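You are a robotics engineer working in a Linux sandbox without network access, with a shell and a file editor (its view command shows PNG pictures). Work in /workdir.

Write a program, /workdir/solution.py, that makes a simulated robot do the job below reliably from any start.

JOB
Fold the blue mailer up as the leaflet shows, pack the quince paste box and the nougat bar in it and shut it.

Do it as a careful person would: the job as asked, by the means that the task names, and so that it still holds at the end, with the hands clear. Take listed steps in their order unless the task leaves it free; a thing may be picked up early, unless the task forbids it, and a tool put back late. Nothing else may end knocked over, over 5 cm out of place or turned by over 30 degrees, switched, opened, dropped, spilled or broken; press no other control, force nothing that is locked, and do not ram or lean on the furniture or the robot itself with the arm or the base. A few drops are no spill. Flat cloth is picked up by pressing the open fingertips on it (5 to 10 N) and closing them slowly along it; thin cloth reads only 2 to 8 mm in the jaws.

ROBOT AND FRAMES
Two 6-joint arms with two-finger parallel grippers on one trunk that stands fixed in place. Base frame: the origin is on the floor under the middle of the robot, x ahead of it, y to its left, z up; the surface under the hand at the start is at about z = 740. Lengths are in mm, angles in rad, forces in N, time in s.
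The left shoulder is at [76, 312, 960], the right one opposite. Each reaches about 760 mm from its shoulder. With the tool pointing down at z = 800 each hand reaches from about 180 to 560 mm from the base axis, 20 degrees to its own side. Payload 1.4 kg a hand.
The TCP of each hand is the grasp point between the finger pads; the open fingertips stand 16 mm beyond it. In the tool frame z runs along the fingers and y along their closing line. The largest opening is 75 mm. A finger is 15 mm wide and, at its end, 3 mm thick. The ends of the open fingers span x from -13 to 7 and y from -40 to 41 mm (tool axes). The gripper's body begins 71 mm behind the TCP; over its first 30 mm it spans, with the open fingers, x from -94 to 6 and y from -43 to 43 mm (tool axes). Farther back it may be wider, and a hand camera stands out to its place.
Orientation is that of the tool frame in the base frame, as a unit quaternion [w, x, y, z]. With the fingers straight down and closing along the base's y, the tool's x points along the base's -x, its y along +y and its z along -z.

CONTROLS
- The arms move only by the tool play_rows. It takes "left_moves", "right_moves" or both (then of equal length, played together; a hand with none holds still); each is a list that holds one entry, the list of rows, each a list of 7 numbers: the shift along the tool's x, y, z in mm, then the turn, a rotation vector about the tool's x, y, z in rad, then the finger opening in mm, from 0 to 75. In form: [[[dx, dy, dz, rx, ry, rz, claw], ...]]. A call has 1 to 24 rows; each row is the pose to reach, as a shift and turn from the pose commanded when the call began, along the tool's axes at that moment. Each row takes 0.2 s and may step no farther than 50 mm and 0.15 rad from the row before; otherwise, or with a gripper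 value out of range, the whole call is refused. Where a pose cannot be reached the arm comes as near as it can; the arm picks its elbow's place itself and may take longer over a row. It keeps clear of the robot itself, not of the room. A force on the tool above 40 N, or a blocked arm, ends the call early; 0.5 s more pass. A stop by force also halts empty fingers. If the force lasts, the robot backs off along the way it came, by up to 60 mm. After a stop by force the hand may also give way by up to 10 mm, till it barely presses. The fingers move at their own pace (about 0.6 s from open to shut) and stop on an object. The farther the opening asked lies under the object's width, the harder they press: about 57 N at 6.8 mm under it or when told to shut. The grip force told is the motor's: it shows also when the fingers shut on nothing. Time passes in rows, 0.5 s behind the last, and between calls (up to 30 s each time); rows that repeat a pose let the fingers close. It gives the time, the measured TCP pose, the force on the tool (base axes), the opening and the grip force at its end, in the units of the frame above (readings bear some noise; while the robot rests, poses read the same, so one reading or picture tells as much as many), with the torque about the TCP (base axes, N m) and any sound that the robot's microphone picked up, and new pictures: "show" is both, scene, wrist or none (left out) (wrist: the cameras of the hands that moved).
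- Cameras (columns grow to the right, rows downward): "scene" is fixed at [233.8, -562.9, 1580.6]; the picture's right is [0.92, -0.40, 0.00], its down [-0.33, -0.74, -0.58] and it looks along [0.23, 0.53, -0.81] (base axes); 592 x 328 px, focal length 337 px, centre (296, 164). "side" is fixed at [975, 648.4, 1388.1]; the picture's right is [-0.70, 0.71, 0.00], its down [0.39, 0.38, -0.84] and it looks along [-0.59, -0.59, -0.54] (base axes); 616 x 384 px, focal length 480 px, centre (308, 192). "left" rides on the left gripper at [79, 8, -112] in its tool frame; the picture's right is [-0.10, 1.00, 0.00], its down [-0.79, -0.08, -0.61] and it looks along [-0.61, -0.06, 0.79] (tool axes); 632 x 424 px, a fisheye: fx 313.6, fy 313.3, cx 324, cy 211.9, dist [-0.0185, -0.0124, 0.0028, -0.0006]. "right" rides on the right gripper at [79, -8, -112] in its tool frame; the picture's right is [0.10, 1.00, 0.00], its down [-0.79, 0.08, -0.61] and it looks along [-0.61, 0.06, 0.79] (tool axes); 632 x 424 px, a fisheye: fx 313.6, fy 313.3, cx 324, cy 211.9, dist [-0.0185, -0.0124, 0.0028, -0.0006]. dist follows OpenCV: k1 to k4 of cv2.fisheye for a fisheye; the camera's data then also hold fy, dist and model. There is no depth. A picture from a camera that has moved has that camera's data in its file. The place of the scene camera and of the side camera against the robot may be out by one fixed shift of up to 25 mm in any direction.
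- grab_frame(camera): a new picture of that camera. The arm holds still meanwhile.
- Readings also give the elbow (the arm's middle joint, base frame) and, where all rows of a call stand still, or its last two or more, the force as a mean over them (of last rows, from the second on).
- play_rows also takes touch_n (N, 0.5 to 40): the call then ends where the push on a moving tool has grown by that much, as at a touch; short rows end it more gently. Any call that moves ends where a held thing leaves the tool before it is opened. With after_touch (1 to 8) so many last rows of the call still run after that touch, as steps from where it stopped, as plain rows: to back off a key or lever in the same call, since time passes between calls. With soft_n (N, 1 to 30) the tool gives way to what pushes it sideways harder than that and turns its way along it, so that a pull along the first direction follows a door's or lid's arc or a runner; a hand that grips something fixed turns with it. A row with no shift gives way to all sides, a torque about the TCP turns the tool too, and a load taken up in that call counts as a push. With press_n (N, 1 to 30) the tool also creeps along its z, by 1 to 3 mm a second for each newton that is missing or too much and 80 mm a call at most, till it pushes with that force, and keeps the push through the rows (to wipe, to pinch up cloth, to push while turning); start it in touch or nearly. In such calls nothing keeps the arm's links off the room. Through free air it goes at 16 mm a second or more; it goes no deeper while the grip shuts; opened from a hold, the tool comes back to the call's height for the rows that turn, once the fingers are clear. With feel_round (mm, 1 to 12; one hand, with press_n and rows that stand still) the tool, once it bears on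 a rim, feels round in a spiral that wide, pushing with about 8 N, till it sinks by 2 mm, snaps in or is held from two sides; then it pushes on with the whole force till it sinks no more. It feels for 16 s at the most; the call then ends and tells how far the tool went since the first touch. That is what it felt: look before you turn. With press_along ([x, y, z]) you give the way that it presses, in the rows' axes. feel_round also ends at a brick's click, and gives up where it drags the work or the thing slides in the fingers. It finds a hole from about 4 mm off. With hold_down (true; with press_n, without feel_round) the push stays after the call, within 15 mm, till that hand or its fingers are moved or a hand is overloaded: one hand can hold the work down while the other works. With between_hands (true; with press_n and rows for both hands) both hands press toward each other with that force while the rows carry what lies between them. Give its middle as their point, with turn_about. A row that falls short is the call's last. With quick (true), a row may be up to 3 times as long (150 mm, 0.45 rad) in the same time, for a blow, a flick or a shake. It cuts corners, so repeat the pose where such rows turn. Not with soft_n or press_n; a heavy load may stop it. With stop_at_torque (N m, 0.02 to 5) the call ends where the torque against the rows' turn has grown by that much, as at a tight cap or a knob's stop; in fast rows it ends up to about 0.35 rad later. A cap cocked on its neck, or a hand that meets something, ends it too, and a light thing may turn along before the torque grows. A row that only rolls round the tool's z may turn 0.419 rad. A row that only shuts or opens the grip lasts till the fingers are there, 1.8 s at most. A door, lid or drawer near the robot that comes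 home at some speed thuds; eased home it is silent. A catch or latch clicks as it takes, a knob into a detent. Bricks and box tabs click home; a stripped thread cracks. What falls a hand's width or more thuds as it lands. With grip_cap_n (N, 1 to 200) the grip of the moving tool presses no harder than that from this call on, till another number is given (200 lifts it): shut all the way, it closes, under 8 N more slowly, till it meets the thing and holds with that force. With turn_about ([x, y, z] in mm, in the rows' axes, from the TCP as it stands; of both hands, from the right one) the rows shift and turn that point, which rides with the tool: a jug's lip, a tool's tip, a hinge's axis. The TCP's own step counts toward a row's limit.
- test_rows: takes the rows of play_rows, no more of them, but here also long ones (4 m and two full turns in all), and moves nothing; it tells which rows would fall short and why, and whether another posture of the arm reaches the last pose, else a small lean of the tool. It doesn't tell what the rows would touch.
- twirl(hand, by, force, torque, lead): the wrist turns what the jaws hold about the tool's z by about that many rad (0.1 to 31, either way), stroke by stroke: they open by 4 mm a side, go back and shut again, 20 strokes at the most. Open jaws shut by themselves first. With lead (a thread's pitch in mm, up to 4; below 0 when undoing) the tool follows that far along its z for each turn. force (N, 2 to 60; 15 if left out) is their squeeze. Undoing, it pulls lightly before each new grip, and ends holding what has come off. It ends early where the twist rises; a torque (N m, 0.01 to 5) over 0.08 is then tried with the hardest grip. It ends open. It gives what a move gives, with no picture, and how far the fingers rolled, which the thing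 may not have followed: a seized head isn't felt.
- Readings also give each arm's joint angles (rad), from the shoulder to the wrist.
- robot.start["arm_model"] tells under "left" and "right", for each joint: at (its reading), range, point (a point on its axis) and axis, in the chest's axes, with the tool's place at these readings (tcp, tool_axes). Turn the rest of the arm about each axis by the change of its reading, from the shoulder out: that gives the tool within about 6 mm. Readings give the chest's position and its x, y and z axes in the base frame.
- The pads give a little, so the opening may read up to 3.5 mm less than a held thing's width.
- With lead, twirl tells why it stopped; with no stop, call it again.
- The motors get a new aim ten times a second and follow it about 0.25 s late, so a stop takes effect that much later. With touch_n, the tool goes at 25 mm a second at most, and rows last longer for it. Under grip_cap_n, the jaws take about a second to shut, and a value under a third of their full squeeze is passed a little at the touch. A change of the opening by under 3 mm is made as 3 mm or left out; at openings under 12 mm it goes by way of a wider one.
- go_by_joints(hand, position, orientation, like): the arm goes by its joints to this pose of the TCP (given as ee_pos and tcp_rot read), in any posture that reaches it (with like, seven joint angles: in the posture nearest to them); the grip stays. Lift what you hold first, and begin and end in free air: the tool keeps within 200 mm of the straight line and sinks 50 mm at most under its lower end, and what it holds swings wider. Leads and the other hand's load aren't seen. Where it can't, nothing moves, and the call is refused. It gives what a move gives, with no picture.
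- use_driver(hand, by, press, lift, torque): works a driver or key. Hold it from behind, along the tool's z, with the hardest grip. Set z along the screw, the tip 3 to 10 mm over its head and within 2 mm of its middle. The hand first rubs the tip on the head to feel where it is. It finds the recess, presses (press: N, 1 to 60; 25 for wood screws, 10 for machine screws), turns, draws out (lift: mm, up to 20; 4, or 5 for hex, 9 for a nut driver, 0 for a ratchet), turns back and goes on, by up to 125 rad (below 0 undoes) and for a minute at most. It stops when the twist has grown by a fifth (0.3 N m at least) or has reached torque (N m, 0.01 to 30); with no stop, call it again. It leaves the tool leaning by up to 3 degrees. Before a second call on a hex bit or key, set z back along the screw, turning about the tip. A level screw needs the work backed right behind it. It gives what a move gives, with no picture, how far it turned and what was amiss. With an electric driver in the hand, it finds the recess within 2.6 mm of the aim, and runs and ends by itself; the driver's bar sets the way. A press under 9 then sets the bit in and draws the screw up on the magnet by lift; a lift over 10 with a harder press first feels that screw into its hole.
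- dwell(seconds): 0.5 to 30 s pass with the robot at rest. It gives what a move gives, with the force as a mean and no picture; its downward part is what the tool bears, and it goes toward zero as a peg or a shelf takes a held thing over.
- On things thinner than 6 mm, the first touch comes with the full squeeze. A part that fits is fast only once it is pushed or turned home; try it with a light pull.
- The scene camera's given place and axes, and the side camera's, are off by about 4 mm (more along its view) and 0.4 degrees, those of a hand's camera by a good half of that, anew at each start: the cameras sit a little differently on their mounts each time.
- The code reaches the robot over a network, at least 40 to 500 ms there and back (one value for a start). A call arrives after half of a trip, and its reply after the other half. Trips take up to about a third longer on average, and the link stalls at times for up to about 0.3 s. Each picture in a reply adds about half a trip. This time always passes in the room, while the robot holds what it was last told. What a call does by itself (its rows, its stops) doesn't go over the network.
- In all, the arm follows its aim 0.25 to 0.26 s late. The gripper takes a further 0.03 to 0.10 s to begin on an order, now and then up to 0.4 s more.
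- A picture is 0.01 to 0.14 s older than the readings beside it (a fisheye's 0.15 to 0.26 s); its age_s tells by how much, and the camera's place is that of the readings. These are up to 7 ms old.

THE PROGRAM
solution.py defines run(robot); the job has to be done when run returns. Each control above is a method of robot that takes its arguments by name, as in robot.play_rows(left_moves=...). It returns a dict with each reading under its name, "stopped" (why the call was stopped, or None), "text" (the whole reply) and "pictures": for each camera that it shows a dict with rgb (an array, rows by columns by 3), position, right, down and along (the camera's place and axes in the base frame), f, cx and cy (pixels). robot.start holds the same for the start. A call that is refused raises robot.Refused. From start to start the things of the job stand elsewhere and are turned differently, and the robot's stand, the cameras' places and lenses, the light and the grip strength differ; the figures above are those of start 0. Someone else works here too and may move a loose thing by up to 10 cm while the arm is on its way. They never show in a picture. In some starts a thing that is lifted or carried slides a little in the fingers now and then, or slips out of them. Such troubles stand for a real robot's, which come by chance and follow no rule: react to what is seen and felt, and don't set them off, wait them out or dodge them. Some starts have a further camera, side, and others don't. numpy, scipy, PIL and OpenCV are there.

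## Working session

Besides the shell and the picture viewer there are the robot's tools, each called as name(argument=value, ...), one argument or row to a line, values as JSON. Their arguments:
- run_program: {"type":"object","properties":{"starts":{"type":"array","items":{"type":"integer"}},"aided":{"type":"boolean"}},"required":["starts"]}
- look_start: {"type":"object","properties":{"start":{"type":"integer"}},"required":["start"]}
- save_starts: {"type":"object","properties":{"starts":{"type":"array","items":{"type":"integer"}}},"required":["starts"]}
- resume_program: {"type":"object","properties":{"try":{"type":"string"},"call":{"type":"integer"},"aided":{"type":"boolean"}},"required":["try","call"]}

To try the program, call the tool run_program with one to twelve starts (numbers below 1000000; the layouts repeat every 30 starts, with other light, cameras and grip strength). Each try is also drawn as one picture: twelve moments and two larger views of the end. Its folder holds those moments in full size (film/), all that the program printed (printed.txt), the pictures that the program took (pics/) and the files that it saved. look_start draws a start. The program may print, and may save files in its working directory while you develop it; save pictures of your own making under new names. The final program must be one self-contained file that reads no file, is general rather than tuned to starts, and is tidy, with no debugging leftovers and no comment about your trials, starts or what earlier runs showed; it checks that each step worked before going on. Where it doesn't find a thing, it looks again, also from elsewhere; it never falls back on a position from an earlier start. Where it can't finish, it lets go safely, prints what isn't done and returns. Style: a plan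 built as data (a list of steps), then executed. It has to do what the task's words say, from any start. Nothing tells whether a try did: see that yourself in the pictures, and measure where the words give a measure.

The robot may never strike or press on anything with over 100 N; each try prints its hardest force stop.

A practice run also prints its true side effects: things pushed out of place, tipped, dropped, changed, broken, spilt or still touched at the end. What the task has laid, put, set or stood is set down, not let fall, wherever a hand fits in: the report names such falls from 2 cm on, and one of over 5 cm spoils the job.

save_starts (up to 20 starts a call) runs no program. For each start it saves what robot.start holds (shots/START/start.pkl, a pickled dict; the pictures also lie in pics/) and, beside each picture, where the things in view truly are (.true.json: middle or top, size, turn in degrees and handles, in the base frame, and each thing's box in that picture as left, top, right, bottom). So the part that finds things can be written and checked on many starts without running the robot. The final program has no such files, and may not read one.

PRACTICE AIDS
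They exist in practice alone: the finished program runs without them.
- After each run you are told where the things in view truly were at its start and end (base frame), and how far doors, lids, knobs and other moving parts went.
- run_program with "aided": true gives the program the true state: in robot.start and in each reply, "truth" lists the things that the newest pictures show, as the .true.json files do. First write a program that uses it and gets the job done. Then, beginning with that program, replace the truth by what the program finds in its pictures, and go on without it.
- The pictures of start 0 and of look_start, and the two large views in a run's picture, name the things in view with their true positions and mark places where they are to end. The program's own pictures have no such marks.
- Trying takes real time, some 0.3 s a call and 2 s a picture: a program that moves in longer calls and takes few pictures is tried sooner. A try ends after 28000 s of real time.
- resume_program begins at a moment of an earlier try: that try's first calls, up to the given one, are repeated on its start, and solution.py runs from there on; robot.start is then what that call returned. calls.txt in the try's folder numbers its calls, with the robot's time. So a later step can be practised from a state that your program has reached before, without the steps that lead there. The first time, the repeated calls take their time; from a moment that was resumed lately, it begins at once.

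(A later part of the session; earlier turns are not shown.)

```bash
cd /workdir; cat src/g_sides.py src/h_close.py src/z_plan.py; cat dev/harness.py dev/build.py
```

```text
# ---------------------------------------------------------------- ears and side walls

SIDE_STATION = (405, 0, -90)
WALL_HOME = {'outer wall': 90, 'wall top': 82, 'inner wall': 98, 'front ear': 90, 'back ear': 90}
WALL_SPRUNG = {'outer wall': 51, 'wall top': 48, 'inner wall': 52}

# The ear's angle, the fingertip's reach from the crease and its height, and the way the hand tilts.
EAR_PATHS = {
    'back': ((0, 42, 21, 0), (25, 41, 21, -10), (50, 38, 22, -20), (75, 31, 23, -32), (95, 28, 23, -44),
             (120, 34, 19, -46), (140, 40, 16, -48), (154, 43, 14, -48)),
    'front': ((0, 44, 27, -30), (28, 44, 27, -30), (55, 42, 27, -15), (90, 33, 27, 0), (120, 33, 27, 5),
              (140, 36, 27, 8), (154, 38, 27, 10)),
}

# The direction of the fingertip from the outer wall's crease, its distance from it, and the hand's lean.
WALL_LIFT = ((8, 108, 54), (20, 104, 54), (33, 100, 52), (45, 97, 50), (58, 95, 44), (70, 93, 38), (82, 92, 32), (89, 92, 28))

# The inner fingertip's x and z, the hand's lean, its opening, and its push inward and downward.
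WALL_BREAK = ((92, 93, 26, 0, 2, 0), (85, 89, 24, 20, 2.5, 1), (77, 79, 20, 34, 2, 2), (72, 63, 15, 38, 2, 3.5))
WALL_ROLL = ((67, 51, 10, 38, 1.5, 3), (65, 40, 5, 36, 1, 3), (66, 28, 0, 34, 0, 2), (66, 15, 0, 34, 0, 1))


def hold_for(job, hand):
    """Hold the mailer at the side station with the other hand."""
    holder = OTHER[hand]
    if f'{holder} outer wall' in job.locked and f'{hand} outer wall' not in job.locked:
        hold_side_wall(job, holder)
    else:
        hold_front(job, holder)
    carry(job, holder, SIDE_STATION)
    job.rig.move(holder, Way(push=down(10)), Way())
    job.look()


def fold_ear(job, hand, end):
    """Push an ear round with the shut fingers, so far that it springs back to square."""
    hold_for(job, hand)
    if end == 'back' and job.mailer.folds['back'] < 72:
        right_back_wall(job, hand)
    rig, side, name = job.rig, job.side(hand), f'{hand} {end} ear'
    sign, tilt_and_roll = (1, (55, 85)) if end == 'back' else (-1, (43, 0))

    def behind(angle, reach, z, toward, newtons=0.0):
        along, across = np.array([cos(angle), -sign * sin(angle), 0]), np.array([sin(angle), sign * cos(angle), 0])
        point = (95, 59 * sign, z) + reach * along + (5 if end == 'back' and angle > 110 else 7) * across
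        return Way(side.slanted(point, toward, *tilt_and_roll), push=-newtons * side.vector(*across), pace=8)

    now = min(job.mailer.folds[name], 85)
    path = [stage for stage in EAR_PATHS[end] if stage[0] > now - 10]
    entry = behind(now - 22, 42, *path[0][2:])
    job.unsure = {name: (-40, 120), end: (60, 100)}
    rig.travel(hand, raised(pose(None, side.vector(70, 0, 0)) @ entry.T, 45), opening=0)
    rig.move(hand, Way(drawn_back(entry.T, 35), pace=15), entry)
    rig.follow(hand, [behind(*stage, 0.8) for stage in path + path[-1:]], 0.5)
    rig.wait(5)
    job.mailer.folds[name] = 92
    rig.move(hand, *(behind(*stage) for stage in path[::-1] if stage[0] > 70))
    let_go(job, hand)


def right_back_wall(job, hand):
    """Push the back wall forward again by the lid's wing, if the ears have pressed it back."""
    def at(x, y):
        return job.side(hand).slanted((x, y, 125), 0, 50)

    job.rig.travel(hand, at(180, 140), opening=0)
    job.rig.move(hand, at(122, 140), Way(at(122, 48), pace=8), Way(rows=10), Way(at(122, 90), pace=4), Way(at(180, 95), pace=25))
    job.mailer.folds['back'] = 83
    job.go_home(hand)


def fold_side(job, hand):
    """Raise a side wall, roll its inner wall over the ears, and press its tabs home."""
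    hold_for(job, hand)
    if job.mailer.folds['back'] < 80:
        right_back_wall(job, hand)
    rig, side, y = job.rig, job.side(hand), -10

    def fork(x, z, lean, opening=0, pitch=25):
        return side.upright((x, y, z), 90, pitch, lean, (4, opening / 2 + 1.5, 15.5))

    def named(folds):
        return {f'{hand} {name}': angle for name, angle in folds.items()}

    job.unsure = {name: (0, 100) for name in named(WALL_SPRUNG)}
    level = tilt(job, OTHER[hand], 4)
    rig.travel(hand, fork(255, 70, 54, 0, 15), opening=0)
    rig.move(hand, fork(248, 25, 54, 0, 15), Way(fork(240, 9, 54, 0, 15), pace=4), fork(208, 7, 54, 0, 15), Way(),
             squeeze=FULL_GRIP)
    rig.move(OTHER[hand], level, Way(push=down(10)))
    rig.move(hand, *(Way(fork(98.3 + r * cos(a), CARD / 2 + r * sin(a), lean, 0, np.interp(a, (0, 60), (15, 25))),
                         push=0.7 * side.vector(-sin(a), 0, cos(a)), pace=8) for a, r, lean in WALL_LIFT))
    job.mailer.folds.update(named(WALL_SPRUNG))
    for path, gain in ((WALL_BREAK, 0.7), (WALL_ROLL, 0.3)):
        rig.follow(hand, [Way(fork(x, z, lean, opening), opening, side.vector(-inward, 0, -downward), 4, 3)
                          for x, z, lean, opening, inward, downward in path], gain)
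        job.arms[hand].bias = np.zeros(6)
    rig.heard = ''
    rig.move(hand, Way(on_side_wall(side, y, 17, 25), 9, FREE, rows=5), Way(opening=0, rows=3))
    for newtons in (8, 16, 22, 28):
        if rig.heard.count('click') < 2:
            rig.press(hand, down(newtons), squeeze=14)
    if 'click' in rig.heard:
        job.unsure = {}
        job.mailer.folds.update(named(WALL_HOME), front=89, back=89)
        job.locked |= {'back', *named(WALL_HOME)}
    let_go(job, hand)


# ---------------------------------------------------------------- packing

def pack(job, item):
    """Lay an item in the mailer, on top of what is in it."""
    rig, hand = job.rig, nearer_hand(job.find_item(item))
    floor = CARD + sum(other.size[2] for other in job.packed)
    inside = gap(job.mailer.M, job.items[item])[0] < 60
    bring(job, OTHER[hand], (470, 15 * SIGN[hand], -90 - 42 * SIGN[hand]))

    def over(x, y, z):
        return job.side(hand).upright((x, y, z + 4), 180, pitch, -5)

    pitch = 20
    if not inside:
        pitch = pick(job, item, hand, (15, 20, 25))[1]
        carry_item(job, item, hand, raised(job.arms[hand].goal, 15), over(280, 70, 30), over(220, -15, 35))
        job.look()
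        carry_item(job, item, hand, over(180, -15, 85), over(60, -12, 85), over(5, 6, 85))
        if job.look() > 4:
            carry_item(job, item, hand, over(5, 6, 85))
        put_down(job, hand, over(5, 6, floor + 1))
    else:
        del job.items[item]
        rig.travel(hand, over(130, -20, 110), over(5, 0, 90), opening=OPEN)
    score = search_item(rig.view(hand), item, spot(job.mailer.M), 40, 2, TABLE + floor)[0]
    rig.move(hand, over(130, -25, 110))
    job.go_home(hand)
    if score < 0.4:
        raise Trouble(f'the {item.name} is not seen in the mailer')
    job.packed.append(item)


# ---------------------------------------------------------------- the lid

LID_STATION = (458, 22, -47)

# The wing's angle, the way the hand tilts, its opening and its push.
WING_PATH = ((25, -27, 0, 0), (50, -53, 0, 0), (75, -78, 0, 0), (95, -70, 40, 2.5), (125, -60, 40, 2.5),
             (150, -55, 40, 2.5), (158, -55, 40, 2.5))

# The lid's angle, the flap's angle, the hand's lean, its opening, and its push toward the lid's crease and forward.
FLAP_PATH = ((-5, 50, 55, 0, 2), (-8, 75, 72, 0, 3), (-12, 100, 90, 0, 4))
BEND_PATH = ((0, 75, 77, 0, 6), (8, 64, 73, 0, 7, 1), (16, 58, 74, 0, 7, 2), (25, 55, 79, 0, 7, 2), (34, 52, 84, 0, 6, 1))
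LID_PATH = ((20, 58, 22, 70, 2), (25, 68, 19, 70, 2.5), (31, 78, 16, 70, 3.5), (38, 86, 13, 70, 4.5, 0.5),
            (45, 92, 10, 70, 5, 0.5))
TUCK_PATH = ((45, 97, 10, 47, 5), (45, 105, 13, 42, 6), (46, 116, 20, 37, 6), (52, 116, 26, 37, 6), (58, 116, 32, 37, 6),
             (63, 116, 37, 37, 6), (68, 116, 42, 37, 6))

# The lid's angle, the hand's lean, its opening, and its push toward the back wall and downward.
SHUT_PATH = ((64, 40, 42, 2, 5), (70, 33, 42, 2, 5), (75, 22, 42, 1.5, 5), (77, 8, 42, 1, 5), (78, 3, 70, 0, 4),
             (84, 3, 70, 0, 5), (90, 3, 70, 0, 6), (90, 3, 70, 0, 12))


def fold_wing(job, hand):
    """Turn a wing forward in a pinch, then push it on with one finger, so far that it springs back to square."""
    hold_for(job, hand)
    rig, name = job.rig, f'{hand} wing'
    side = Side(hand, job.mailer.M @ panel_poses(job.mailer.folds)['lid'] @ inv(panel_poses({'back': 90})['lid']))

    def on(angle, toward, opening=0, newtons=0.0, reach=32):
        point = (87 + reach * cos(angle), 59 - reach * sin(angle), 128)
        push = -newtons * side.vector(sin(angle), cos(angle), 0)
        return Way(side.slanted(point, toward, 55, 0, (1, -opening / 2, 15.5)), opening, push, 8, 3)

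    now = min(job.mailer.folds[name], 85)
    toward = -np.clip(now, 0, 75)
    job.unsure = {name: (-20, 120)}
    rig.travel(hand, on(now, toward, reach=110).T, opening=50)
    rig.move(hand, Way(on(now, toward).T, pace=10), Way(), squeeze=FULL_GRIP)
    rig.move(hand, Way(opening=0, rows=6), squeeze=25)
    check_pinch(job, hand, 'the wing')
    rig.follow(hand, [on(*stage) for stage in WING_PATH if stage[0] > now], 0.5)
    rig.wait(10)
    job.mailer.folds[name] = 88
    rig.move(hand, on(120, -60, 40), on(85, -65, 50), on(85, -65, 50, reach=80))
    let_go(job, hand)


def back_up(job):
    """Stand the left fingertips behind the back wall."""
    if job.holds['left'] != 'back':
        if lid_angle(job) < 10:
            bring(job, 'left', LID_STATION)
        side = job.side('left')
        job.rig.travel('left', side.slanted((180, 60, 90), 10, 40, 45), opening=0)
        job.rig.move('left', side.slanted((130, 110, 45), 35, 55, 90), side.slanted((12, 95, 30), 40, 58, 90),
                     Way(side.slanted((10, 68, 28), 40, 58, 90), pace=5), Way())
        job.holds['left'] = 'back'


def lid_angle(job):
    """The lid's angle as if the back wall stood upright."""
    return job.mailer.folds['lid'] + 1.4 * (job.mailer.folds['back'] - 90)


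def on_flap(job, finger, lid, flap, lean, opening, inward=0.0, forward=0.0):
    """The right hand's upper (1) or lower (-1) fingertip on the flap's outer face."""
    side, point = job.side('right'), apply(panel_poses({'back': 90, 'lid': lid, 'flap': flap})['flap'], (0, 271.4, 0))
    T = side.upright(point, 0, -15 if finger > 0 else -10, lean, (1, finger * max(opening, CARD) / 2, 15.5))
    return Way(T, opening, side.vector(*rx(lid) @ (0, -forward, -inward)), 7, 3)


def fold_flap(job):
    """Turn the flap forward in a pinch, then draw the lid forward by it till its crease gives."""
    back_up(job)
    rig, hand, folds = job.rig, 'right', job.mailer.folds
    lid, now = lid_angle(job), folds['flap']
    T = on_flap(job, 1, lid, now, np.clip(lid + now, 35, 80), 0).T
    job.unsure = {'lid': (-10, 40), 'flap': (-10, 100)}
    rig.travel(hand, drawn_back(T, 70), opening=60)
    rig.move(hand, Way(T, pace=10), Way())
    rig.move(hand, on_flap(job, 1, lid - 3, max(20, now), np.clip(lid + now, 35, 80), 0), Way(rows=4), squeeze=FULL_GRIP)
    check_pinch(job, hand, 'the flap')
    for stage in FLAP_PATH:
        if stage[1] > now:
            rig.move(hand, on_flap(job, 1, *stage), Way())
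    rig.wait(8)
    folds.update(lid=15, flap=54)
    rig.follow(hand, [on_flap(job, 1, *stage) for stage in BEND_PATH], 0.5, limit=30)
    job.arms[hand].bias = np.zeros(6)
    rig.move(hand, on_flap(job, 1, 20, 54, 74, 0), on_flap(job, 1, 17, 54, 71, 50))
    let_go(job, hand)


def shut_lid(job):
    """With one finger on the flap and one on the lid, lead the flap in behind the front wall and press the lid down."""
    back_up(job)
    rig, hand, side = job.rig, 'right', job.side('right')

    def on_lid(lid, lean, opening, backward, downward):
        point = apply(panel_poses({'back': 90, 'lid': lid})['lid'], (0, 206, 0))
        return Way(side.upright(point, 0, -10, lean, (1, opening / 2, 15.5)), opening, side.vector(0, backward, -downward), 6)

    now = lid_angle(job)
    touch = on_flap(job, -1, now, job.mailer.folds['flap'], np.interp(now, (8, 45), (27, 10)), 70)
    job.unsure = {'lid': (-10, 95), 'flap': (40, 130)}
    rig.travel(hand, side.upright((0, -70, 240), 0, -10, 35), opening=70)
    rig.move(hand, raised(touch.T, 30), touch, Way())
    rig.follow(hand, [on_flap(job, -1, *stage) for stage in LID_PATH + TUCK_PATH if stage[0] >= min(now, 45)], 0.6, 3, 25)
    job.arms[hand].bias = np.zeros(6)
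    rig.follow(hand, [on_lid(*stage) for stage in SHUT_PATH], limit=25)
    job.mailer.folds.update(lid=90, flap=89)
    for each in ('right', 'left'):
        let_go(job, each)


# ---------------------------------------------------------------- the plan

@dataclass
class Step:
    """A step of the plan: what to do, and the least angle that each crease has to show afterward."""
    name: str
    action: callable
    arguments: tuple = ()
    folds: dict = field(default_factory=dict)
    tries: int = 3


PLAN = [
    Step('find the blank and measure the arms', calibrate, (6,)),
    Step('find the items', find_items),
    Step('set the quince paste box aside', set_aside, (QUINCE,), tries=6),
    Step('set the nougat bar aside', set_aside, (NOUGAT,), tries=6),
    Step('lay the blank out', lay_out, (FRONT_STATION,)),
    Step('measure the arms at the station', calibrate, (9,)),
    Step('start the front wall', pry_front, (), {'front': 28}, 12),
    Step('fold the front wall up', fold_front, (), {'front': 80}),
    Step('fold the back wall up', fold_back, (), {'back': 80}),
    *(Step(f'fold the {hand} {end} ear in', fold_ear, (hand, end), {f'{hand} {end} ear': 86})
      for hand in HANDS[::-1] for end in ('back', 'front')),
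    *(Step(f'fold the {hand} wall up and lock it', fold_side, (hand,), {f'{hand} outer wall': 85}) for hand in HANDS),
    Step('pack the quince paste box', pack, (QUINCE,), tries=6),
    Step('pack the nougat bar', pack, (NOUGAT,), tries=6),
    *(Step(f'fold the {hand} wing', fold_wing, (hand,), {f'{hand} wing': 83}) for hand in HANDS),
    Step('fold the flap and bend the lid forward', fold_flap, (), {'flap': 44, 'lid': 10}),
    Step('shut the lid', shut_lid, (), {'lid': 85}, 4),
]


def recover(job):
    """After trouble, free both hands and look at the mailer again."""
    for _ in range(3):
        try:
            for hand in sorted(HANDS, key=lambda hand: job.holds[hand] is not None):
                let_go(job, hand)
            if job.sightings:
                job.look()
            return
        except Trouble as trouble:
            print(f'letting go: {trouble}')


def carry_out(job, step):
    """Do one step of the plan, and again if it has not worked. Tells whether it is done."""
    for job.attempt in range(step.tries):
        try:
            step.action(job, *step.arguments)
            if step.folds:
                job.look()
        except Trouble as trouble:
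            print(f'{step.name}: {trouble}')
            recover(job)
            if not step.folds:
                continue
        if all(job.mailer.folds[name] >= least - min(2 * job.attempt, 4) for name, least in step.folds.items()):
            return True
    return False


def run(robot):
    job = Job(robot)
    for number, step in enumerate(PLAN):
        if not carry_out(job, step):
            print('Not done: ' + '; '.join(step.name for step in PLAN[number:]))
            return


# ================= dev harness (not part of the final program)
import pickle, base64, zlib, traceback, sys, time
np.set_printoptions(precision=1, suppress=True, linewidth=170)
LONG={'F':'front','B':'back','L':'lid','T':'flap'}
for _s in HANDS: LONG.update({_s[0]+k:_s+' '+v for k,v in dict(fe='front ear',be='back ear',O='outer wall',T='wall top',I='inner wall',W='wing').items()})
SHORT={v:k for k,v in LONG.items()}
TRUE={'front wall':'front','back wall':'back','tuck flap':'flap','left lid wing':'left wing','right lid wing':'right wing'}
OUT=[];LOG=[];CK={};D=dict(gauge=np.eye(4),n=0,ang={},M=None,told={},items={},tilt=0,verbose=False)
def fm(v,d=0): return '('+','.join(f'{x:.{d}f}'.replace('-0','0') if abs(x)<.5 and not d else f'{x:.{d}f}' for x in v)+')'
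def print(*a): OUT.append(f"{D['n']} "+' '.join(str(x) for x in a))
def take_truth(r):
    tr=r.get('truth',[]);m=[t for t in tr if t['name']=='blue mailer']
    for t in tr:
        if t['name'][0] in 'qn': D['items'][t['name']]=t
    parts={TRUE.get(t['name'][12:],t['name'][12:]):t for t in tr if 'now' in t}
    for k,t in parts.items(): D['ang'][k]=t['now']
    if not m: return
    m=m[0];a=m['yaw'];c=np.array(m['centre']);num=a*3600;den=3600
    for k,t in parts.items():
        if 'ear' in k or 'wing' in k: continue
        w=PANELS[k][2]
        for p in(t['pivot'],t['centre']):
            d=np.array(p)-c;e=wrapped(np.degrees(np.arctan2(d[1],d[0])-np.arctan2(w[1],w[0]))-a)
            if abs(e)<2: num+=(d[0]**2+d[1]**2)*(a+e);den+=d[0]**2+d[1]**2
    D['M']=spot(D['gauge']@on_table(c[0],c[1],num/den));D['tilt']=m['tilt']
    for k,kid,sg in(('back','back ear',1),('front','front ear',-1),('lid','wing',1)):
        for h in HANDS:
            if k not in parts and f'{h} {kid}' in parts:
                x=rz(-a)@parts[f'{h} {kid}']['axis']*-SIGN[h]*sg
                D['ang'][k]=(np.degrees(np.arctan2(x[2],x[1]*sg))+90)%360-90-(D['ang'].get('back',0) if k=='lid' else 0)
def changes():
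    c={k:v for k,v in D['ang'].items() if abs(v-D['told'].get(k,0))>1.9};D['told'].update(c)
    return ' '.join(f'{SHORT[k]}{v:.0f}' for k,v in c.items())+(f" tilt{D['tilt']:.0f}" if D['tilt']>1 else '')
def plain(x):
    if isinstance(x,Item): return ('ITEM',x.name)
    if isinstance(x,Mailer): return ('MAILER',x.M,dict(x.folds))
    if isinstance(x,dict): return {plain(k):plain(v) for k,v in x.items()}
    if isinstance(x,(list,set)): return type(x)(plain(v) for v in x)
    return x
def unplain(x):
    if isinstance(x,tuple) and x and isinstance(x[0],str) and x[0]=='ITEM': return QUINCE if x[1][0]=='q' else NOUGAT
    if isinstance(x,tuple) and x and isinstance(x[0],str) and x[0]=='MAILER': return Mailer(x[1],x[2])
    if isinstance(x,dict): return {unplain(k):unplain(v) for k,v in x.items()}
    if isinstance(x,(list,set)): return type(x)(unplain(v) for v in x)
    return x
class Spy:
    def __init__(s,robot): s.r=robot;s.start=robot.start;s.Refused=robot.Refused
    def __getattr__(s,name):
        def f(**kw):
            if name=='play_rows' and D['verbose']: kw['show']=D['verbose']
            r=getattr(s.r,name)(**kw);D['n']+=1;D['t']=r.get('t',D.get('t',0));take_truth(r)
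            e={k:v for k,v in r.items() if k not in('pictures','text','truth')}
            e['pictures']={c:{k:v for k,v in p.items() if k!='rgb'} for c,p in r.get('pictures',{}).items()}
            e.update(n=D['n'],true=(D['M'],dict(D['ang'])),items=dict(D['items']));LOG.append(e)
            for k in r:
                if any(w in k for w in('leant','heard','stopped in')): print('  !',k[:7],str(r[k])[:14])
            return r
        return f
def wrap(cls,name,after):
    old=getattr(cls,name)
    def new(self,*a,**k):
        r=old(self,*a,**k);after(self,r,*a,**k);return r
    setattr(cls,name,new)
def after_call(rig,r,*a,**k):
    LOG[-1].update(T={h:x.T for h,x in rig.arms.items()},cam={h:x.camera(x.q,x.error) for h,x in rig.arms.items() if x.mount is not None},belief=plain(D['job'].mailer))
def after_move(rig,r,ways,*a,**k):
    if 'room' in D: print('  ROOM',*D.pop('room'))
    LOG[-1]['rows']=D.pop('rows')
    if D['verbose'] and D['M'] is not None:
        M=on_table(*D['M']);o=[]
        for h in ways:
            x=rig.arms[h];s=Side(h,M);p=s.tip_of(x.T)
            o.append(f"{h[0]}{fm(p)} e{fm(p-s.tip_of(x.goal))} F{fm(np.array(LOG[-1].get(h+'_mean force',LOG[-1][h+'_contact_force']))@M[:3,:3]*[SIGN[h],1,1])} o{x.opening:.0f}")
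        m=fm(D['M']) if abs(D['M']-D.get('toldM',0)).max()>2 else '';c=changes()
        if m: D['toldM']=D['M']
        if c or m or any(rig.arms[h].push.any() for h in ways): print(*o,'|',m,c)
def after_look(job,r,*a,**k):
    LOG[-1]['belief']=LOG[max(-2,-len(LOG))]['belief']=plain(job.mailer)
    if D['M'] is None: return
    e=spot(job.mailer.M)-D['M'];e[2]=wrapped(e[2]);bad={SHORT[k]:f'{job.mailer.folds[k]:.0f}/{v:.0f}' for k,v in D['ang'].items() if abs(job.mailer.folds[k]-v)>6}
    new={k:v for k,v in bad.items() if k not in D.get('bad',())};D['bad']=bad;bad=new
    if bad or abs(e).max()>3.5: print('look',fm(e),*[k+v for k,v in bad.items()])
def after_spot(job,r,item,*a,**k):
    t=D['items'].get(item.name)
    if not r: print('   no',item.name[:6])
    elif t:
        e=spot(job.items[item])-spot(D['gauge']@on_table(*t['centre'][:2],t['yaw']));e[2]=wrapped(2*e[2])/2
        if abs(e).max()>8 or D['verbose']: print('  ',item.name[:6],'err',fm(e))
def after_cmd(arm,C,T,push):
    r=room(arm.hand,T)
    if r<D.get('room',(1.5,))[0]: D['room']=(round(r),arm.hand,fm(np.degrees(ik(arm.hand,T)[0])),fm(T[:3,3]))
    D.setdefault('rows',[]).append((arm.hand,T,arm.grip))
wrap(Arm,'command_for',after_cmd)
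wrap(Rig,'call',after_call);wrap(Rig,'move_all',after_move);wrap(Job,'look',after_look);wrap(Job,'spot_item',after_spot)
wrap(Job,'sight_blank',lambda job,r,h:r or print('   bad sighting',h))
def run(robot):
    cfg=pickle.loads(zlib.decompress(base64.b64decode(CONFIG)));job=D['job']=Job(Spy(robot));t0=time.time()
    try:
        if cfg['state']:
            st=cfg['state'];job.__dict__.update(unplain(st['job']));D.update(st['D'])
            if 'gauge' not in st['D']: D['gauge']=job.mailer.M@inv(on_table(*D['M']))
            for h in HANDS: job.arms[h].__dict__.update(st['arms'][h])
        for i in range(cfg['first'],min(cfg['last']+1,len(PLAN))+1):
            CK[i]=dict(job=plain({k:v for k,v in job.__dict__.items() if k not in('rig','arms')}),arms={h:dict(a.__dict__) for h,a in job.arms.items()},D=plain({k:D[k] for k in('n','ang','M','told','items','gauge')}))
            if i>cfg['last'] or i==len(PLAN): print('END');break
            D['verbose']=cfg['show'] if i in cfg['verbose'] else False
            if cfg.get('tries'): PLAN[i].tries=cfg['tries']+2*(PLAN[i].action is pry_front)
            ok=carry_out(job,PLAN[i]);extra=''
            if PLAN[i].action is calibrate and ok:
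                m=job.fit_arms();extra=f'misfit {np.median(m):.1f} {m.max():.1f} err '+(fm(wrapped(spot(job.mailer.M)-D['M']),1) if D['M'] is not None else '')
                if D['M'] is not None: D['gauge']=job.mailer.M@inv(on_table(*D['M']))@D['gauge'];D['M']=spot(job.mailer.M)
            print(f'[{i}]',PLAN[i].action.__name__,'' if ok else 'FAILED',changes() if D['M'] is not None else '',extra)
            if not ok: break
    except Exception:
        print('CRASH',traceback.format_exc()[-900:])
    finally:
        print(f"t={D.get('t',0):.0f} real={time.time()-t0:.0f}")
        pickle.dump(LOG,open('log.pkl','wb'));pickle.dump(CK,open('ck.pkl','wb'));open('out.txt','w').write('\n'.join(OUT)+'\n')
"""build.py final | build.py [from=RUN:STEP] [first=N] [last=N] [v=A-B] [show=wrist|both] [x=extra.py]"""
import sys,glob,pickle,base64,zlib
src=''.join(open(f).read() for f in sorted(glob.glob('/workdir/src/[a-z]_*.py')))
if sys.argv[1:]!=['final']:
    a=dict(x.split('=') for x in sys.argv[1:]);cfg=dict(state=None,first=0,last=int(a.get('last',99)),verbose=(),tries=int(a.get('tries',0)),show=a.get('show','wrist'))
    if 'v' in a: lo,_,hi=a['v'].partition('-');cfg['verbose']=range(int(lo),int(hi or lo)+1)
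    if 'from' in a:
        r,s=a['from'].split(':');s=int(s);r,_,st=r.partition('.');d=glob.glob(f'/workdir/runs/{int(r):03d}_start{st or "*"}')[0];cfg['state']=pickle.load(open(d+'/ck.pkl','rb'))[s];cfg['first']=int(a.get('first',s))
        print('resume',d.split('/')[-1],'call',cfg['state']['D']['n'])
    src+=open('/workdir/dev/harness.py').read()+(open(a['x']).read() if 'x' in a else '')+f'\nCONFIG={base64.b64encode(zlib.compress(pickle.dumps(cfg)))!r}\n'
compile(src,'solution.py','exec');open('/workdir/solution.py','w').write(src)
```

```bash
cd /workdir/dev; cat lib.py dry.py h2.py ed.py; cat o.sh; ls ../runs | tail -12; nproc; df -h /workdir | tail -1
```

```text
import sys,glob,json,pickle,os,time
from PIL import Image
for _f in sorted(glob.glob('/workdir/src/[a-z]_*.py')): exec(compile(open(_f).read(),_f,'exec'))
np.set_printoptions(precision=1,suppress=True,linewidth=170)
TP=json.load(open('/workdir/dev/true_pose.json'))
def truepose(s): x,y,a=TP[s%30];return on_table(x,y,np.degrees(a))
def rundir(n):
    r,_,st=str(n).partition('.');return glob.glob(f'/workdir/runs/{int(r):03d}_start{st or "*"}')[0]
def load(n,pics=True):
    d=rundir(n);log=pickle.load(open(d+'/log.pkl','rb'))
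    fs={c:sorted(glob.glob(f'{d}/pics/*_{c}.png')) for c in('left','right','scene','side')}
    for c in fs: fs[c]=fs[c][len(fs[c])-sum(c in e['pictures'] for e in log):]
    for e in log if pics else ():
        for c,p in e['pictures'].items():
            p['rgb']=cv2.imdecode(p['jpg'],1)[...,::-1] if 'jpg' in p else np.array(Image.open(fs[c].pop(0)).convert('RGB'))
    return log
def tile(ims,cols,scale=1,out='/workdir/dev/m.png'):
    h=max(i.shape[0] for i in ims);w=max(i.shape[1] for i in ims)
    W=np.zeros((h*((len(ims)+cols-1)//cols),w*cols,3),np.uint8)
    for i,im in enumerate(ims): W[i//cols*h:i//cols*h+im.shape[0],i%cols*w:i%cols*w+im.shape[1]]=im
    if scale!=1: W=cv2.resize(W,None,fx=scale,fy=scale,interpolation=cv2.INTER_AREA if scale<1 else cv2.INTER_CUBIC)
    Image.fromarray(W).save(out)
LONG={'F':'front','B':'back','L':'lid','T':'flap'}
for _s in HANDS: LONG.update({_s[0]+k:_s+' '+v for k,v in dict(fe='front ear',be='back ear',O='outer wall',T='wall top',I='inner wall',W='wing').items()})
SHORT={v:k for k,v in LONG.items()}
def overlay(v,m,tag='',reach=3):
    im=((v.rgb/255.)**.8*255).astype(np.uint8).copy()
    if m is not None:
        fr=m.frames()
        for p in expected_edges(v,fr)[2]: cv2.circle(im,tuple(np.round(p).astype(int).tolist()),1,(255,0,0),-1)
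        e=find_edges(v,fr,reach)
        for p in e.pixel-e.offset[:,None]*e.normal: cv2.circle(im,tuple(np.round(p).astype(int).tolist()),1,(0,255,0),-1)
    if v.dist is not None: im=im[::-1,::-1].copy()
    cv2.putText(im,tag,(2,16),0,.6,(255,0,0),2);return im
if os.path.exists('/workdir/dev/m.png'): os.remove('/workdir/dev/m.png')
"""Offline geometry: clearance of hands to card, and a dry run of steps."""
from lib import *
from scipy.spatial import cKDTree, ConvexHull
unit=lambda v:np.asarray(v,float)/np.linalg.norm(v)
def box(x0,x1,y0,y1,z0,z1): return np.array([[x,y,z] for x in(x0,x1) for y in(y0,y1) for z in(z0,z1)],float)
def cyl(a,b,r,n=10,m=2):
    a=np.array(a,float);b=np.array(b,float);d=unit(b-a);u=unit(np.cross(d,[.3,.5,.8]));v=np.cross(d,u);t=np.arange(n)*2*np.pi/n
    return (np.linspace(a,b,m)[:,None]+r*(np.outer(np.cos(t),u)+np.outer(np.sin(t),v))).reshape(-1,3)
SEC=[(15.5,-4,3),(8,-12.7,4.5),(0,-22,6),(-20,-45,12),(-37,-70,17),(-48,-95,20),(-71,-95,20)]
def hand_parts(o):
    P=[('tip' if z0>10 else 'fin',np.array([[x,s*(o/2+y),z] for z,xa,t in((z0,x0,t0),(z1,x1,t1)) for x in(xa,7) for y in(0,t)],float)) for s in(1,-1) for (z0,x0,t0),(z1,x1,t1) in zip(SEC,SEC[1:])]
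    return P+[('body',box(-94,6,-43,43,-101,-71)),('motor',cyl([-44,0,-101],[-44,0,-200],33)),('cam',box(62,100,-25,25,-140,-98)),('stalk',cyl([-20,0,-130],[79,0,-130],8))]
def surf(V,step):
    out=[V]
    for t in ConvexHull(V,qhull_options='QJ').simplices:
        a,b,c=V[t];n=int(max(np.linalg.norm(a-b),np.linalg.norm(a-c),np.linalg.norm(b-c))/step*1.5)+1
        i,j=np.meshgrid(np.arange(n+1),np.arange(n+1));k=i+j<=n;out.append(a+np.outer(i[k]/n,b-a)+np.outer(j[k]/n,c-a))
    p=np.vstack(out);return np.vstack([V,p[np.unique(np.round(p/step),axis=0,return_index=True)[1]]])
_P=[(n,surf(V,{'tip':2.5,'fin':5}.get(n,8)),np.sign(V[:,1].mean())*(n in('tip','fin'))) for n,V in hand_parts(0)]
HP=np.vstack([p for n,p,s in _P]);HN=np.concatenate([[n]*len(p) for n,p,s in _P]);HS=np.concatenate([[s]*len(p) for n,p,s in _P])
def arm_parts(h,T,m=2):
    P,A,_=chain(h,ik(h,T)[0])
    return [('fore',cyl(P[2]+unit(np.cross(P[3]-P[2],A[2]))*45,P[3],33,10,m)),('w3',cyl(P[3]-A[3]*45,P[3]+A[3]*45,33,10,m)),('w4',cyl(P[4]-A[4]*88,P[4]+A[4]*30,36,10,m))]
AN=np.r_[HN,['fore']*90,['w3']*90,['w4']*90]
def points(h,T,o): return np.vstack([apply(T,HP+np.outer(HS,[0,o/2,0]))]+[V for n,V in arm_parts(h,T,9)])
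def poly_dist(p,poly):
    a=np.array(poly,float);b=np.roll(a,-1,0);d=b-a
    w=p[:,None,:2]-a;t=np.clip((w*d).sum(-1)/(d*d).sum(-1),0,1);e=np.linalg.norm(w-t[...,None]*d,axis=-1).min(1)
    ins=(((a[:,1]>p[:,1:2])!=(b[:,1]>p[:,1:2]))&(p[:,:1]<a[:,0]+d[:,0]*(p[:,1:2]-a[:,1])/np.where(d[:,1]==0,1e-9,d[:,1]))).sum(1)%2==1
    return np.where(ins,-e,e)
def clearances(pts,m,lim=25,skip=()):
    out={}
    for (k,(*_,poly)),F in zip(PANELS.items(),m.frames()):
        if k in skip: continue
        l=apply(inv(F),pts);near=np.nonzero((abs(l[:,2]-1.5)<lim+1.5)&(l[:,:2]>np.min(poly,0)-lim).all(1)&(l[:,:2]<np.max(poly,0)+lim).all(1))[0]
        if len(near):
            e=poly_dist(l[near],poly);z=np.maximum(abs(l[near,2]-1.5)-2,0);d=np.where((e<0)&(z==0),e,np.hypot(np.maximum(e,0),z))
            if d.min()<lim: out[SHORT.get(k,k)]=(d.min(),AN[near[d.argmin()]])
    return out
def state(st,**k): return Mailer(on_table(*st)).folded({LONG[a]:v for a,v in k.items()})
EARS=dict(F=89,B=88,lfe=90,lbe=90,rfe=90,rbe=90);RW=dict(EARS,rO=90,rT=82,rI=98);BOX=dict(RW,lO=90,lT=82,lI=98)
def draw(hands,m,views=((-90,0),(0,0),(-90,90)),size=330,span=520):
    tris=[]
    for (k,(*_,poly)),F in zip(PANELS.items(),inv(m.M)@m.frames()):
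        V=apply(F,[(x,y,1.5) for x,y in poly]);c=V.mean(0)
        tris+=[(np.array([c,a,b]),(70,190,220) if 'ear' in k or 'wing' in k else (70,130,220)) for a,b in zip(V,np.roll(V,-1,0))]
    for h,(T,o) in hands.items():
        for n,V in [(n,apply(T,V)) for n,V in hand_parts(o)]+arm_parts(h,T):
            V=apply(inv(m.M),V);tris+=[(V[t],(200,90,80) if h=='right' else (90,180,90)) for t in ConvexHull(V,qhull_options='QJ').simplices]
    ims=[]
    for az,el in views:
        e=rz(az)@ry(-el);im=np.full((size,size,3),255,np.uint8);zb=np.full((size,size),-1e9)
        for t,col in tris:
            n=np.cross(t[1]-t[0],t[2]-t[0]);ln=np.linalg.norm(n)
            if ln<1e-6: continue
            p=(t-[0,0,110])@e;u=np.c_[p[:,1],-p[:,2]]*size/span+size/2
            A=np.c_[u,np.ones(3)];k=np.zeros((size,size),np.uint8);cv2.fillConvexPoly(k,np.round(u*16).astype(np.int32),1,shift=4);yy,xx=np.nonzero(k)
            z=np.clip(np.c_[xx,yy,xx*0+1]@np.linalg.lstsq(A,p[:,0],rcond=1e-4)[0],p[:,0].min(),p[:,0].max());k=z>zb[yy,xx]
            zb[yy[k],xx[k]]=z[k];im[yy[k],xx[k]]=np.array(col)*(.5+.5*abs(n@unit([.3,-.5,.8]))/ln)
        ims.append(im)
    return ims
class DryRig(Rig):
    def __init__(s,job):
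        s.job,s.heard,s.n,s.shots=job,'',0,{}
        st=pickle.load(open('/workdir/shots/0/start.pkl','rb'));s.arms={h:Arm(h,st) for h in HANDS}
        for h,a in s.arms.items(): a.goal=HOME[h];a.q=ik(h,a.goal)[0];a.grip=a.opening=0
    def call(s,*a,**k): pass
    def resync(s,h): pass
    def view(s,c): pass
    def move_all(s,ways,squeeze=None):
        paths={h:s.arms[h].rows(ways[h]) for h in ways};s.n+=1;worst={};rm=(99,);apart=999;pts={h:points(h,a.goal,a.opening) for h,a in s.arms.items()};s.heard+='click'
        N=max(map(len,paths.values()))
        for i in range(N):
            for h,p in paths.items():
                a=s.arms[h];T,o,a.push=p[min(i,len(p)-1)]
                if o!=a.grip: a.opening=a.grip=o
                for u in (.5,1) if gap(a.goal,T)[0]>15 else (1,):
                    U=between(a.goal,T,u);pts[h]=points(h,U,a.opening);rm=min(rm,(round(room(h,U)),h[0],i))
                    for k,v in clearances(pts[h],s.job.mailer,12).items():
                        if v[0]<worst.get(h[0]+':'+k,(99,))[0]: worst[h[0]+':'+k]=(*v,i)
                a.goal=T;a.q=ik(h,T)[0]
            apart=min(apart,cKDTree(pts['left'][::3]).query(pts['right'][::3])[0].min())
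        s.shots[s.n]=({h:(a.goal,a.opening) for h,a in s.arms.items()},Mailer(s.job.mailer.M,dict(s.job.mailer.folds)))
        import inspect;fr=[f for f in inspect.stack() if '/src/' in f.filename and f.function not in('move','travel','press','go_home','follow')][0]
        if worst or rm[0]<8 or apart<50: print(s.n,f'{fr.function}:{fr.lineno}',f'ROOM{rm}' if rm[0]<8 else '',f'APART{apart:.0f}' if apart<50 else '',*[f'{k}/{v[1]}{v[0]:.0f}@{v[2]}' for k,v in worst.items()],f'of{N}')
class DryJob(Job):
    def __init__(s,m):
        global Rig
        real,Rig=Rig,lambda robot:DryRig(s);Job.__init__.__globals__['Rig']=Rig;Job.__init__(s,None);Rig=Job.__init__.__globals__['Rig']=real;s.mailer=m
    def look(s,*a,**k): return 0
    def spot_item(s,*a,**k): return True
import lib
def _pinch(job,hand,what,thickness=3): job.arms[hand].opening=thickness
lib.check_pinch=_pinch
from dry import *
import lib,io,contextlib
lib.search_item=lambda *a:(1,None)
lib.still_held=lambda *a:None
job=DryJob(state(FRONT_STATION,F=13));job.items={QUINCE:on_table(390,440,30),NOUGAT:on_table(390,-440,100)}
def _pick(job,item,hand,ps):
    P=job.items[item];w=best_grasp(item,hand,P,ps)[1];T=Side(hand,P).upright((0,0,4),*w);job.loads[hand]=[T];job.rig.travel(hand,raised(T,12),opening=item.size[1]);return w[:2]
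lib.pick=_pick
for i,s in list(enumerate(PLAN))[6:]:
    print('==',i)
    if i==9: job.mailer.folds['right wing']=-5
    if i==15: job.mailer.folds['lid']=6
    if i==7: job.mailer.folds['front']=30
    if i==13: job.mailer.folds['back']=72
    o=io.StringIO()
    with contextlib.redirect_stdout(o): s.action(job,*s.arguments)
    for l in o.getvalue().splitlines():
        if 'ROOM' in l or 'APART' in l or 'approach' in l or str(i) in sys.argv[1:] and 'carry' not in l and 'hold_' not in l: print(l[:150 if str(i) in sys.argv[1:] or 'approach' in l else 50])
    if i==13: job.mailer.folds['back']=85
pickle.dump({k:(h,(m.M,m.folds)) for k,(h,m) in job.rig.shots.items()},open('shots.pkl','wb'))
import glob
def sub(*pairs):
    """sub(old, new, (from, upto), new, ...) in whichever src file holds old"""
    if len(pairs)%2: pairs=pairs[1:]
    S={f:open(f).read() for f in glob.glob('/workdir/src/[a-z]_*.py')}
    for a,b in zip(pairs[::2],pairs[1::2]):
        k=a[0] if isinstance(a,tuple) else a
        fs=[f for f in S for _ in range(S[f].count(k))];assert len(fs)==1,(k,fs)
        s=S[fs[0]]
        if isinstance(a,tuple): i=s.index(a[0]);j=s.index(a[1],i+1) if a[1] else len(s);s=s[:i]+b+s[j:]
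        else: s=s.replace(a,b)
        S[fs[0]]=s
    for f in S: open(f,'w').write(S[f])
#!/bin/bash
# o.sh N : compact out.txt of the last N runs (verbose move lines left out)
for d in $(ls -d /workdir/runs/* | tail -${1:-1}); do echo; echo "== $(basename $d)"; grep -v '^[0-9]* [lr](' $d/out.txt | sed -E 's/\] [a-z_]+ +/] /; s/ +/ /g; s/! heard click, click/CC/; s/ $//' | cut -c1-${2:-130} | tr '\n' ';'; done; echo
062_start76
062_start77
063_start76
064_start76
065_start78
065_start79
065_start80
065_start82
065_start84
065_start85
065_start86
065_start87
2
/dev/vda        252G  2.3G   79G   3% /
```

```bash
cd /workdir/dev; for s in 78 85 87; do echo == $s; cat ../runs/065_start$s/out.txt | head -60; done; cat l6.py l7.py
```

```text
== 78
18    bad sighting left
25    bad sighting left
54 [0] calibrate   misfit 2.9 40.4 err (-13.2,11.3,1.6)
75 [1] find_items   
78    quince err (10,1,1)
81    quince err (10,1,-2)
94 [2] set_aside   
115 [3] set_aside   
131 [4] lay_out   
142    bad sighting left
160    bad sighting left
198 [5] calibrate   misfit 3.5 41.1 err (0.5,0.4,-0.0)
247 [6] pry_front  F36 
268 [7] fold_front  lfe-13 F89 rfe-13 
308   ROOM -1 right (50,15,148,-31,74,-79) (312,5,829)
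311 look (-2,-1,0) rbe0/-6
332 [8] fold_back  rbe-12 rW-4 B87 L4 lbe-12 
336 look (-5,0,0)
369 [9] fold_ear  rbe87 B77 
393 look (0,-3,0) F83/90 rfe101/94
393 [10] fold_ear  rfe94 
486 [11] fold_ear FAILED B74 lbe-14 
486 t=895 real=1652
== 85
23   ROOM 0 left (-14,4,155,-13,122,-35) (288,128,828)
52 [0] calibrate   misfit 1.9 5.8 err (1.2,-8.8,-1.5)
73 [1] find_items   
92 [2] set_aside   
113 [3] set_aside   
117   ROOM -8 left (-23,-1,160,1,115,48) (246,179,785)
121   ! stopped the force on t
121 lay the blank out: the move ended early: stopped in row 15 (left hand): the force on the tool passed its limit at 41 N (the readings are from after the stop); the commanded pose is now the measured one
122   ROOM -9 left (-23,2,160,-3,115,48) (246,179,777)
123   ROOM -5 left (-24,3,157,-1,115,46) (249,171,778)
124   ROOM -4 left (-18,-9,156,16,117,52) (244,193,815)
137   ROOM -5 left (-29,2,157,-2,112,41) (251,152,785)
142   ROOM -5 left (-29,10,158,-12,112,41) (251,152,760)
162 [4] lay_out   
230 [5] calibrate   misfit 2.4 7.0 err (-0.2,0.3,-0.1)
279 [6] pry_front  F35 
300 [7] fold_front  lfe-13 rfe-13 F88 
343 look (-2,1,0) rbe1/-6
364 [8] fold_back  lbe-9 B87 L8 rbe-9 rW-4 
401 [9] fold_ear  B65 rbe91 
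429 [10] fold_ear  rfe92 
472 [11] fold_ear  lbe92 B73 
496 [12] fold_ear  lfe93 
522   ! heard click, click
530 [13] fold_side  lbe90 lT80 lO90 lI99 B88 lfe90 
558   ! stopped the held thing
563   ! heard click, click
571 [14] fold_side  rI99 rT80 rfe90 rO90 
621 [15] pack  L6 
669 [16] pack   
685 look (0,-4,0)
699   ROOM 0 left (-49,-6,157,-29,69,-9) (325,80,881)
705 [17] fold_wing  lW92 
771 [18] fold_wing  L4 rW96 
772 l(47,-59,36) e(2,-4,-1) F(2,-1,5) o2 | (453,7,-51) F91
779 l(264,79,256) e(2,0,-4) F(1,-1,-1) o0 |  B90
788 r(3,33,211) e(1,-4,0) F(2,1,2) o2 |  T30
789 r(3,34,203) e(1,-7,0) F(0,0,3) o2 |  T53 F94 tilt3
790 r(3,39,190) e(2,-1,-1) F(1,-1,4) o2 |  T75 F97 tilt6
791 r(1,44,177) e(0,-1,0) F(0,-3,5) o2 |  T95 F99 tilt8
793 r(4,21,190) e(2,-2,2) F(0,0,5) o2 |  T76 F91
794 r(3,6,191) e(1,-1,2) F(0,0,6) o2 |  L9 T64
795 r(3,-9,188) e(0,0,4) F(0,0,5) o2 |  L16 T58
796 r(3,-24,177) e(0,2,3) F(1,-1,9) o2 |  L22
797 r(4,-41,164) e(1,1,2) F(1,-1,6) o2 |  L31 T53
798 r(0,-15,166) e(-1,2,3) F(1,-1,1) o50 |  L12 T58
800 r(20,-74,187) e(2,0,2) F(0,1,-1) o50 |  T56
806 [19] fold_flap   
808 r(-3,28,204) e(-1,-2,1) F(0,3,1) o70 |  T63
809 r(0,18,189) e(2,-1,-5) F(0,2,2) o70 |  L18 T74
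810 r(-2,10,180) e(0,1,1) F(0,-1,3) o70 |  L22 T76
811 r(-2,3,164) e(0,2,2) F(1,0,4) o70 |  L28 T84
812 r(-4,-7,143) e(-1,0,-1) F(0,-1,3) o70 |  L36 T92
813 r(-3,-13,126) e(-1,-1,-1) F(-1,-4,2) o70 |  L44 T96
814 r(1,-24,121) e(3,1,-2) F(0,0,3) o47 | (456,10,-51) L46 T99
815 r(0,-22,120) e(3,2,0) F(0,0,2) o43 |  T107
816 r(1,-23,116) e(3,-1,-1) F(1,0,2) o36 |  L49 T116
817 r(1,-28,109) e(3,-1,0) F(1,0,3) o36 |  L54
818 r(0,-32,103) e(2,0,2) F(1,-1,3) o36 |  L59 T114
819 r(0,-35,94) e(2,0,1) F(1,-2,2) o36 |  L64
== 87
54 [0] calibrate   misfit 1.8 4.0 err (2.0,-9.1,-0.7)
75 [1] find_items   
96 [2] set_aside   
115 [3] set_aside   
119   ROOM -9 right (35,84,14,57,70,-36) (544,75,785)
122 look (3,4,1)
124   ! stopped the force on t
124 lay the blank out: the move ended early: stopped in row 3 (left hand): the force on the tool passed its limit at 40 N (the readings are from after the stop); the commanded pose is now the measured one
125   ROOM -9 right (35,84,14,56,70,-36) (544,75,781)
152 [4] lay_out   
219 [5] calibrate   misfit 2.4 5.6 err (0.1,-0.2,-0.3)
268 [6] pry_front  F35 
289 [7] fold_front  lfe-13 F88 rfe-13 
332 look (-2,0,0) rbe1/-8
353 [8] fold_back  lbe-11 B86 rbe-11 rW-6 
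390 [9] fold_ear  B65 rbe88 
418 look (0,0,0) F81/88
418 [10] fold_ear  rfe90 
461 [11] fold_ear  lbe92 B67 
489 [12] fold_ear  lfe91 
519   ! heard click, click
527 [13] fold_side  lO90 lT81 lI99 lbe90 B88 
555   ! stopped the held thing
560   ! heard click, click
568 [14] fold_side  rO90 rT81 rI98 
620 [15] pack  F90 
666 [16] pack   
702 [17] fold_wing  lW94 
743 [18] fold_wing  rW84 
744 l(51,-61,34) e(6,-2,-3) F(3,-1,5) o2 | (457,10,-52) 
751 l(264,72,255) e(2,0,-5) F(1,-2,-1) o0 |  B90
760 r(1,49,211) e(0,-5,-1) F(1,2,2) o2 |  T37 tilt2
761 r(3,35,202) e(1,-7,-1) F(0,-1,3) o2 |  T55
762 r(2,38,189) e(1,-2,-3) F(1,-2,4) o2 |  F93 T77 tilt3
763 r(1,45,177) e(-1,-1,0) F(0,-2,5) o2 |  F95 L-3 T98 tilt5
765 r(3,21,189) e(2,-2,1) F(0,2,3) o2 |  F90 L2 T76
766 r(3,7,191) e(1,0,3) F(0,1,6) o2 |  L7 T66
767 r(2,-8,187) e(0,0,3) F(1,2,5) o2 |  L14 T60
768 r(2,-23,177) e(0,2,2) F(0,-2,8) o2 |  L21
769 r(3,-41,163) e(0,0,1) F(0,0,6) o2 |  L31 T53
770 r(0,-16,165) e(-2,1,2) F(0,-1,2) o50 |  L12 T58
778 [19] fold_flap   
780 r(-4,28,202) e(-2,-1,-2) F(1,3,2) o70 |  T63
781 r(-1,21,191) e(1,3,-3) F(0,2,2) o70 |  L17 T72
782 r(-2,8,176) e(0,0,-4) F(0,1,3) o70 |  L24 T75
783 r(-2,2,166) e(0,3,4) F(0,0,4) o70 |  L28 T80
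784 r(-4,-11,140) e(-2,-3,-4) F(0,-3,2) o70 |  L39 rW88 T87
785 r(-3,-12,130) e(-1,1,3) F(1,-4,4) o70 |  L43 T93
786 r(0,-23,121) e(3,2,-2) F(0,1,3) o47 | (459,12,-52) L46 T100
787 r(0,-22,120) e(3,2,0) F(0,0,3) o40 |  T109
788 r(-3,-21,120) e(0,0,2) F(1,-1,3) o35 |  T117
789 r(0,-25,112) e(3,2,2) F(1,0,2) o36 |  L51
790 r(-1,-29,103) e(2,2,2) F(0,-1,2) o36 |  L56
791 r(-1,-32,95) e(2,1,2) F(0,-1,1) o36 |  L61
792 r(-1,-35,86) e(2,1,1) F(0,-2,3) o36 |  L66
793 r(-2,-38,85) e(2,-3,-4) F(0,0,2) o33 |  L70 T112
794 r(-3,-39,77) e(1,2,-6) F(-1,-2,3) o42 |  L74 T102
795 r(-2,-39,80) e(2,6,0) F(0,-1,2) o42 |  
796 r(-2,-39,83) e(1,8,1) F(0,-1,1) o42 |  
797 r(-2,-58,85) e(1,-1,3) F(-1,0,2) o70 | (456,10,-52) L76
from lib import *
for r in sys.argv[1:]:
    ck=pickle.load(open(rundir(r)+'/ck.pkl','rb'))[6];J=ck['job']
    for i,(h,q,pl,seen,W) in enumerate(J['sightings']):
        a=Arm.__new__(Arm);a.__dict__.update(ck['arms'][h]);C=on_table(*J['sighted_at'][pl])@seen
        res=twist(inv(C)@a.camera(q,a.error));m=np.linalg.norm(W@res)
        if m>7: print(r,i,h,f'm{m:.0f}',np.degrees(q).round(),res[:3],np.degrees(res[3:]),'sd',np.sqrt(np.diag(np.linalg.inv(W.T@W)))[:3],C[:3,3].round())
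from lib import *
r,H=sys.argv[1:3]
ck=pickle.load(open(rundir(r)+'/ck.pkl','rb'))[6];J=ck['job'];rows=[]
for i,(h,q,pl,seen,W) in enumerate(J['sightings']):
    if h!=H: continue
    a=Arm.__new__(Arm);a.__dict__.update(ck['arms'][h]);C=on_table(*J['sighted_at'][pl])@seen
    Tt=C@inv(a.mount);Tn=fk(h,q)
    rows.append((np.linalg.norm(chain(h,q)[0][3]-foot(h)),i,np.degrees(q).round().astype(int),(C[:3,3]-a.camera(q,a.error)[:3,3]).round().astype(int),(Tt[:3,3]-Tn[:3,3]).round().astype(int),np.degrees(twist(Tt@inv(Tn))[3:])))
for x in sorted(rows,key=lambda x:x[0]): print(round(x[0]),*x[1:])
d=[np.linalg.norm(fk(H,joints_of(H,e[H+'_joint angles']))[:3,3]-e[H+'_ee_pos']) for e in load(r,False)[:200] if H+'_ee_pos' in e];print(max(d))
```

```bash
cd /workdir/dev; python3 l7.py 65.78 left; python3 l6.py 65.79 62.71 65.80 65.82 65.84 65.85 65.86 65.87 62.66 62.68 62.69 62.70 62.74 62.77
```

```text
201 17 [ -30   13  153  -31  117 -101] [2 2 0] [  2  13 -29] [5.  4.  1.9]
208 4 [-41 -15 150  -7  91  49] [ 1  0 -4] [  2  21 -28] [6.2 3.6 1.9]
227 23 [-36  -4 146 -14 117 100] [ 3  2 -2] [  5  16 -30] [5.8 3.6 2.2]
275 20 [-67  -9 133  23  67  55] [ 1 -1 -3] [ 10  26 -17] [8.1 0.9 1.5]
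302 1 [-20  33 128 -34 119 -96] [-1  1  0] [  2  12 -27] [4.1 4.5 2. ]
355 18 [-56   6 112  27  74 -72] [ 1 -1  0] [  4  29 -24] [7.5 1.9 1.3]
382 16 [   7   33  105   50  144 -102] [ 1 -1  0] [-11  -2  -2] [1.2 4.8 0.7]
382 14 [  3  -5 103  63 122  65] [ 1  0 -2] [-22   5 -14] [2.1 5.7 1. ]
383 0 [  3  -4 102  69 119  65] [ 2  1 -3] [-22   5 -11] [1.9 5.6 0.9]
386 19 [-24  29 103  11 121   7] [-2  0  0] [ -9  20 -17] [4.7 4.3 1.4]
400 2 [-64  25  98  42  63 -79] [ 1 -1  0] [  8  35 -11] [8.1 1.2 0.7]
405 21 [-72  33  97  36  42  86] [-1 -5  0] [16 19 -3] [9.1 0.1 1.3]
406 6 [-60  36  97  29  47  98] [ 0 -5  0] [11 21 -6] [8.7 1.7 1.4]
481 15 [ -37   47   67   61   93 -105] [-9 -1  4] [-20  28  -6] [5.7 3.7 0.3]
482 5 [-19  50  67  45 141  96] [-10   5  -1] [-18  21 -11] [3.9 4.9 1.2]
483 22 [-32  48  66  53 120  98] [-8  3  2] [-16  27  -8] [5.3 4.2 0.8]
524 3 [-38  65  38  64  74 -69] [-21   0   5] [-30  35  -2] [5.9 4.4 0.7]
0.8812953730688637
65.79 9 right m10 [ 27.  62.  40.  63.  70. -54.] [-6.  -0.8 -0.2] [0.1 0.2 0.2] sd [0.7 0.7 0.5] [ 527. -174.  918.]
62.71 2 left m12 [-47.  64.  42.  71.  53. -74.] [-3.8  2.7  6.6] [ 0.3  0.4 -0. ] sd [1.2 0.7 0.6] [344. -65. 879.]
62.71 19 left m28 [-26.  63.  56.  43. 133. -10.] [ 7.3 11.5  3.6] [-0.2 -0.1 -0. ] sd [0.7 0.6 0.5] [400.  91. 889.]
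```

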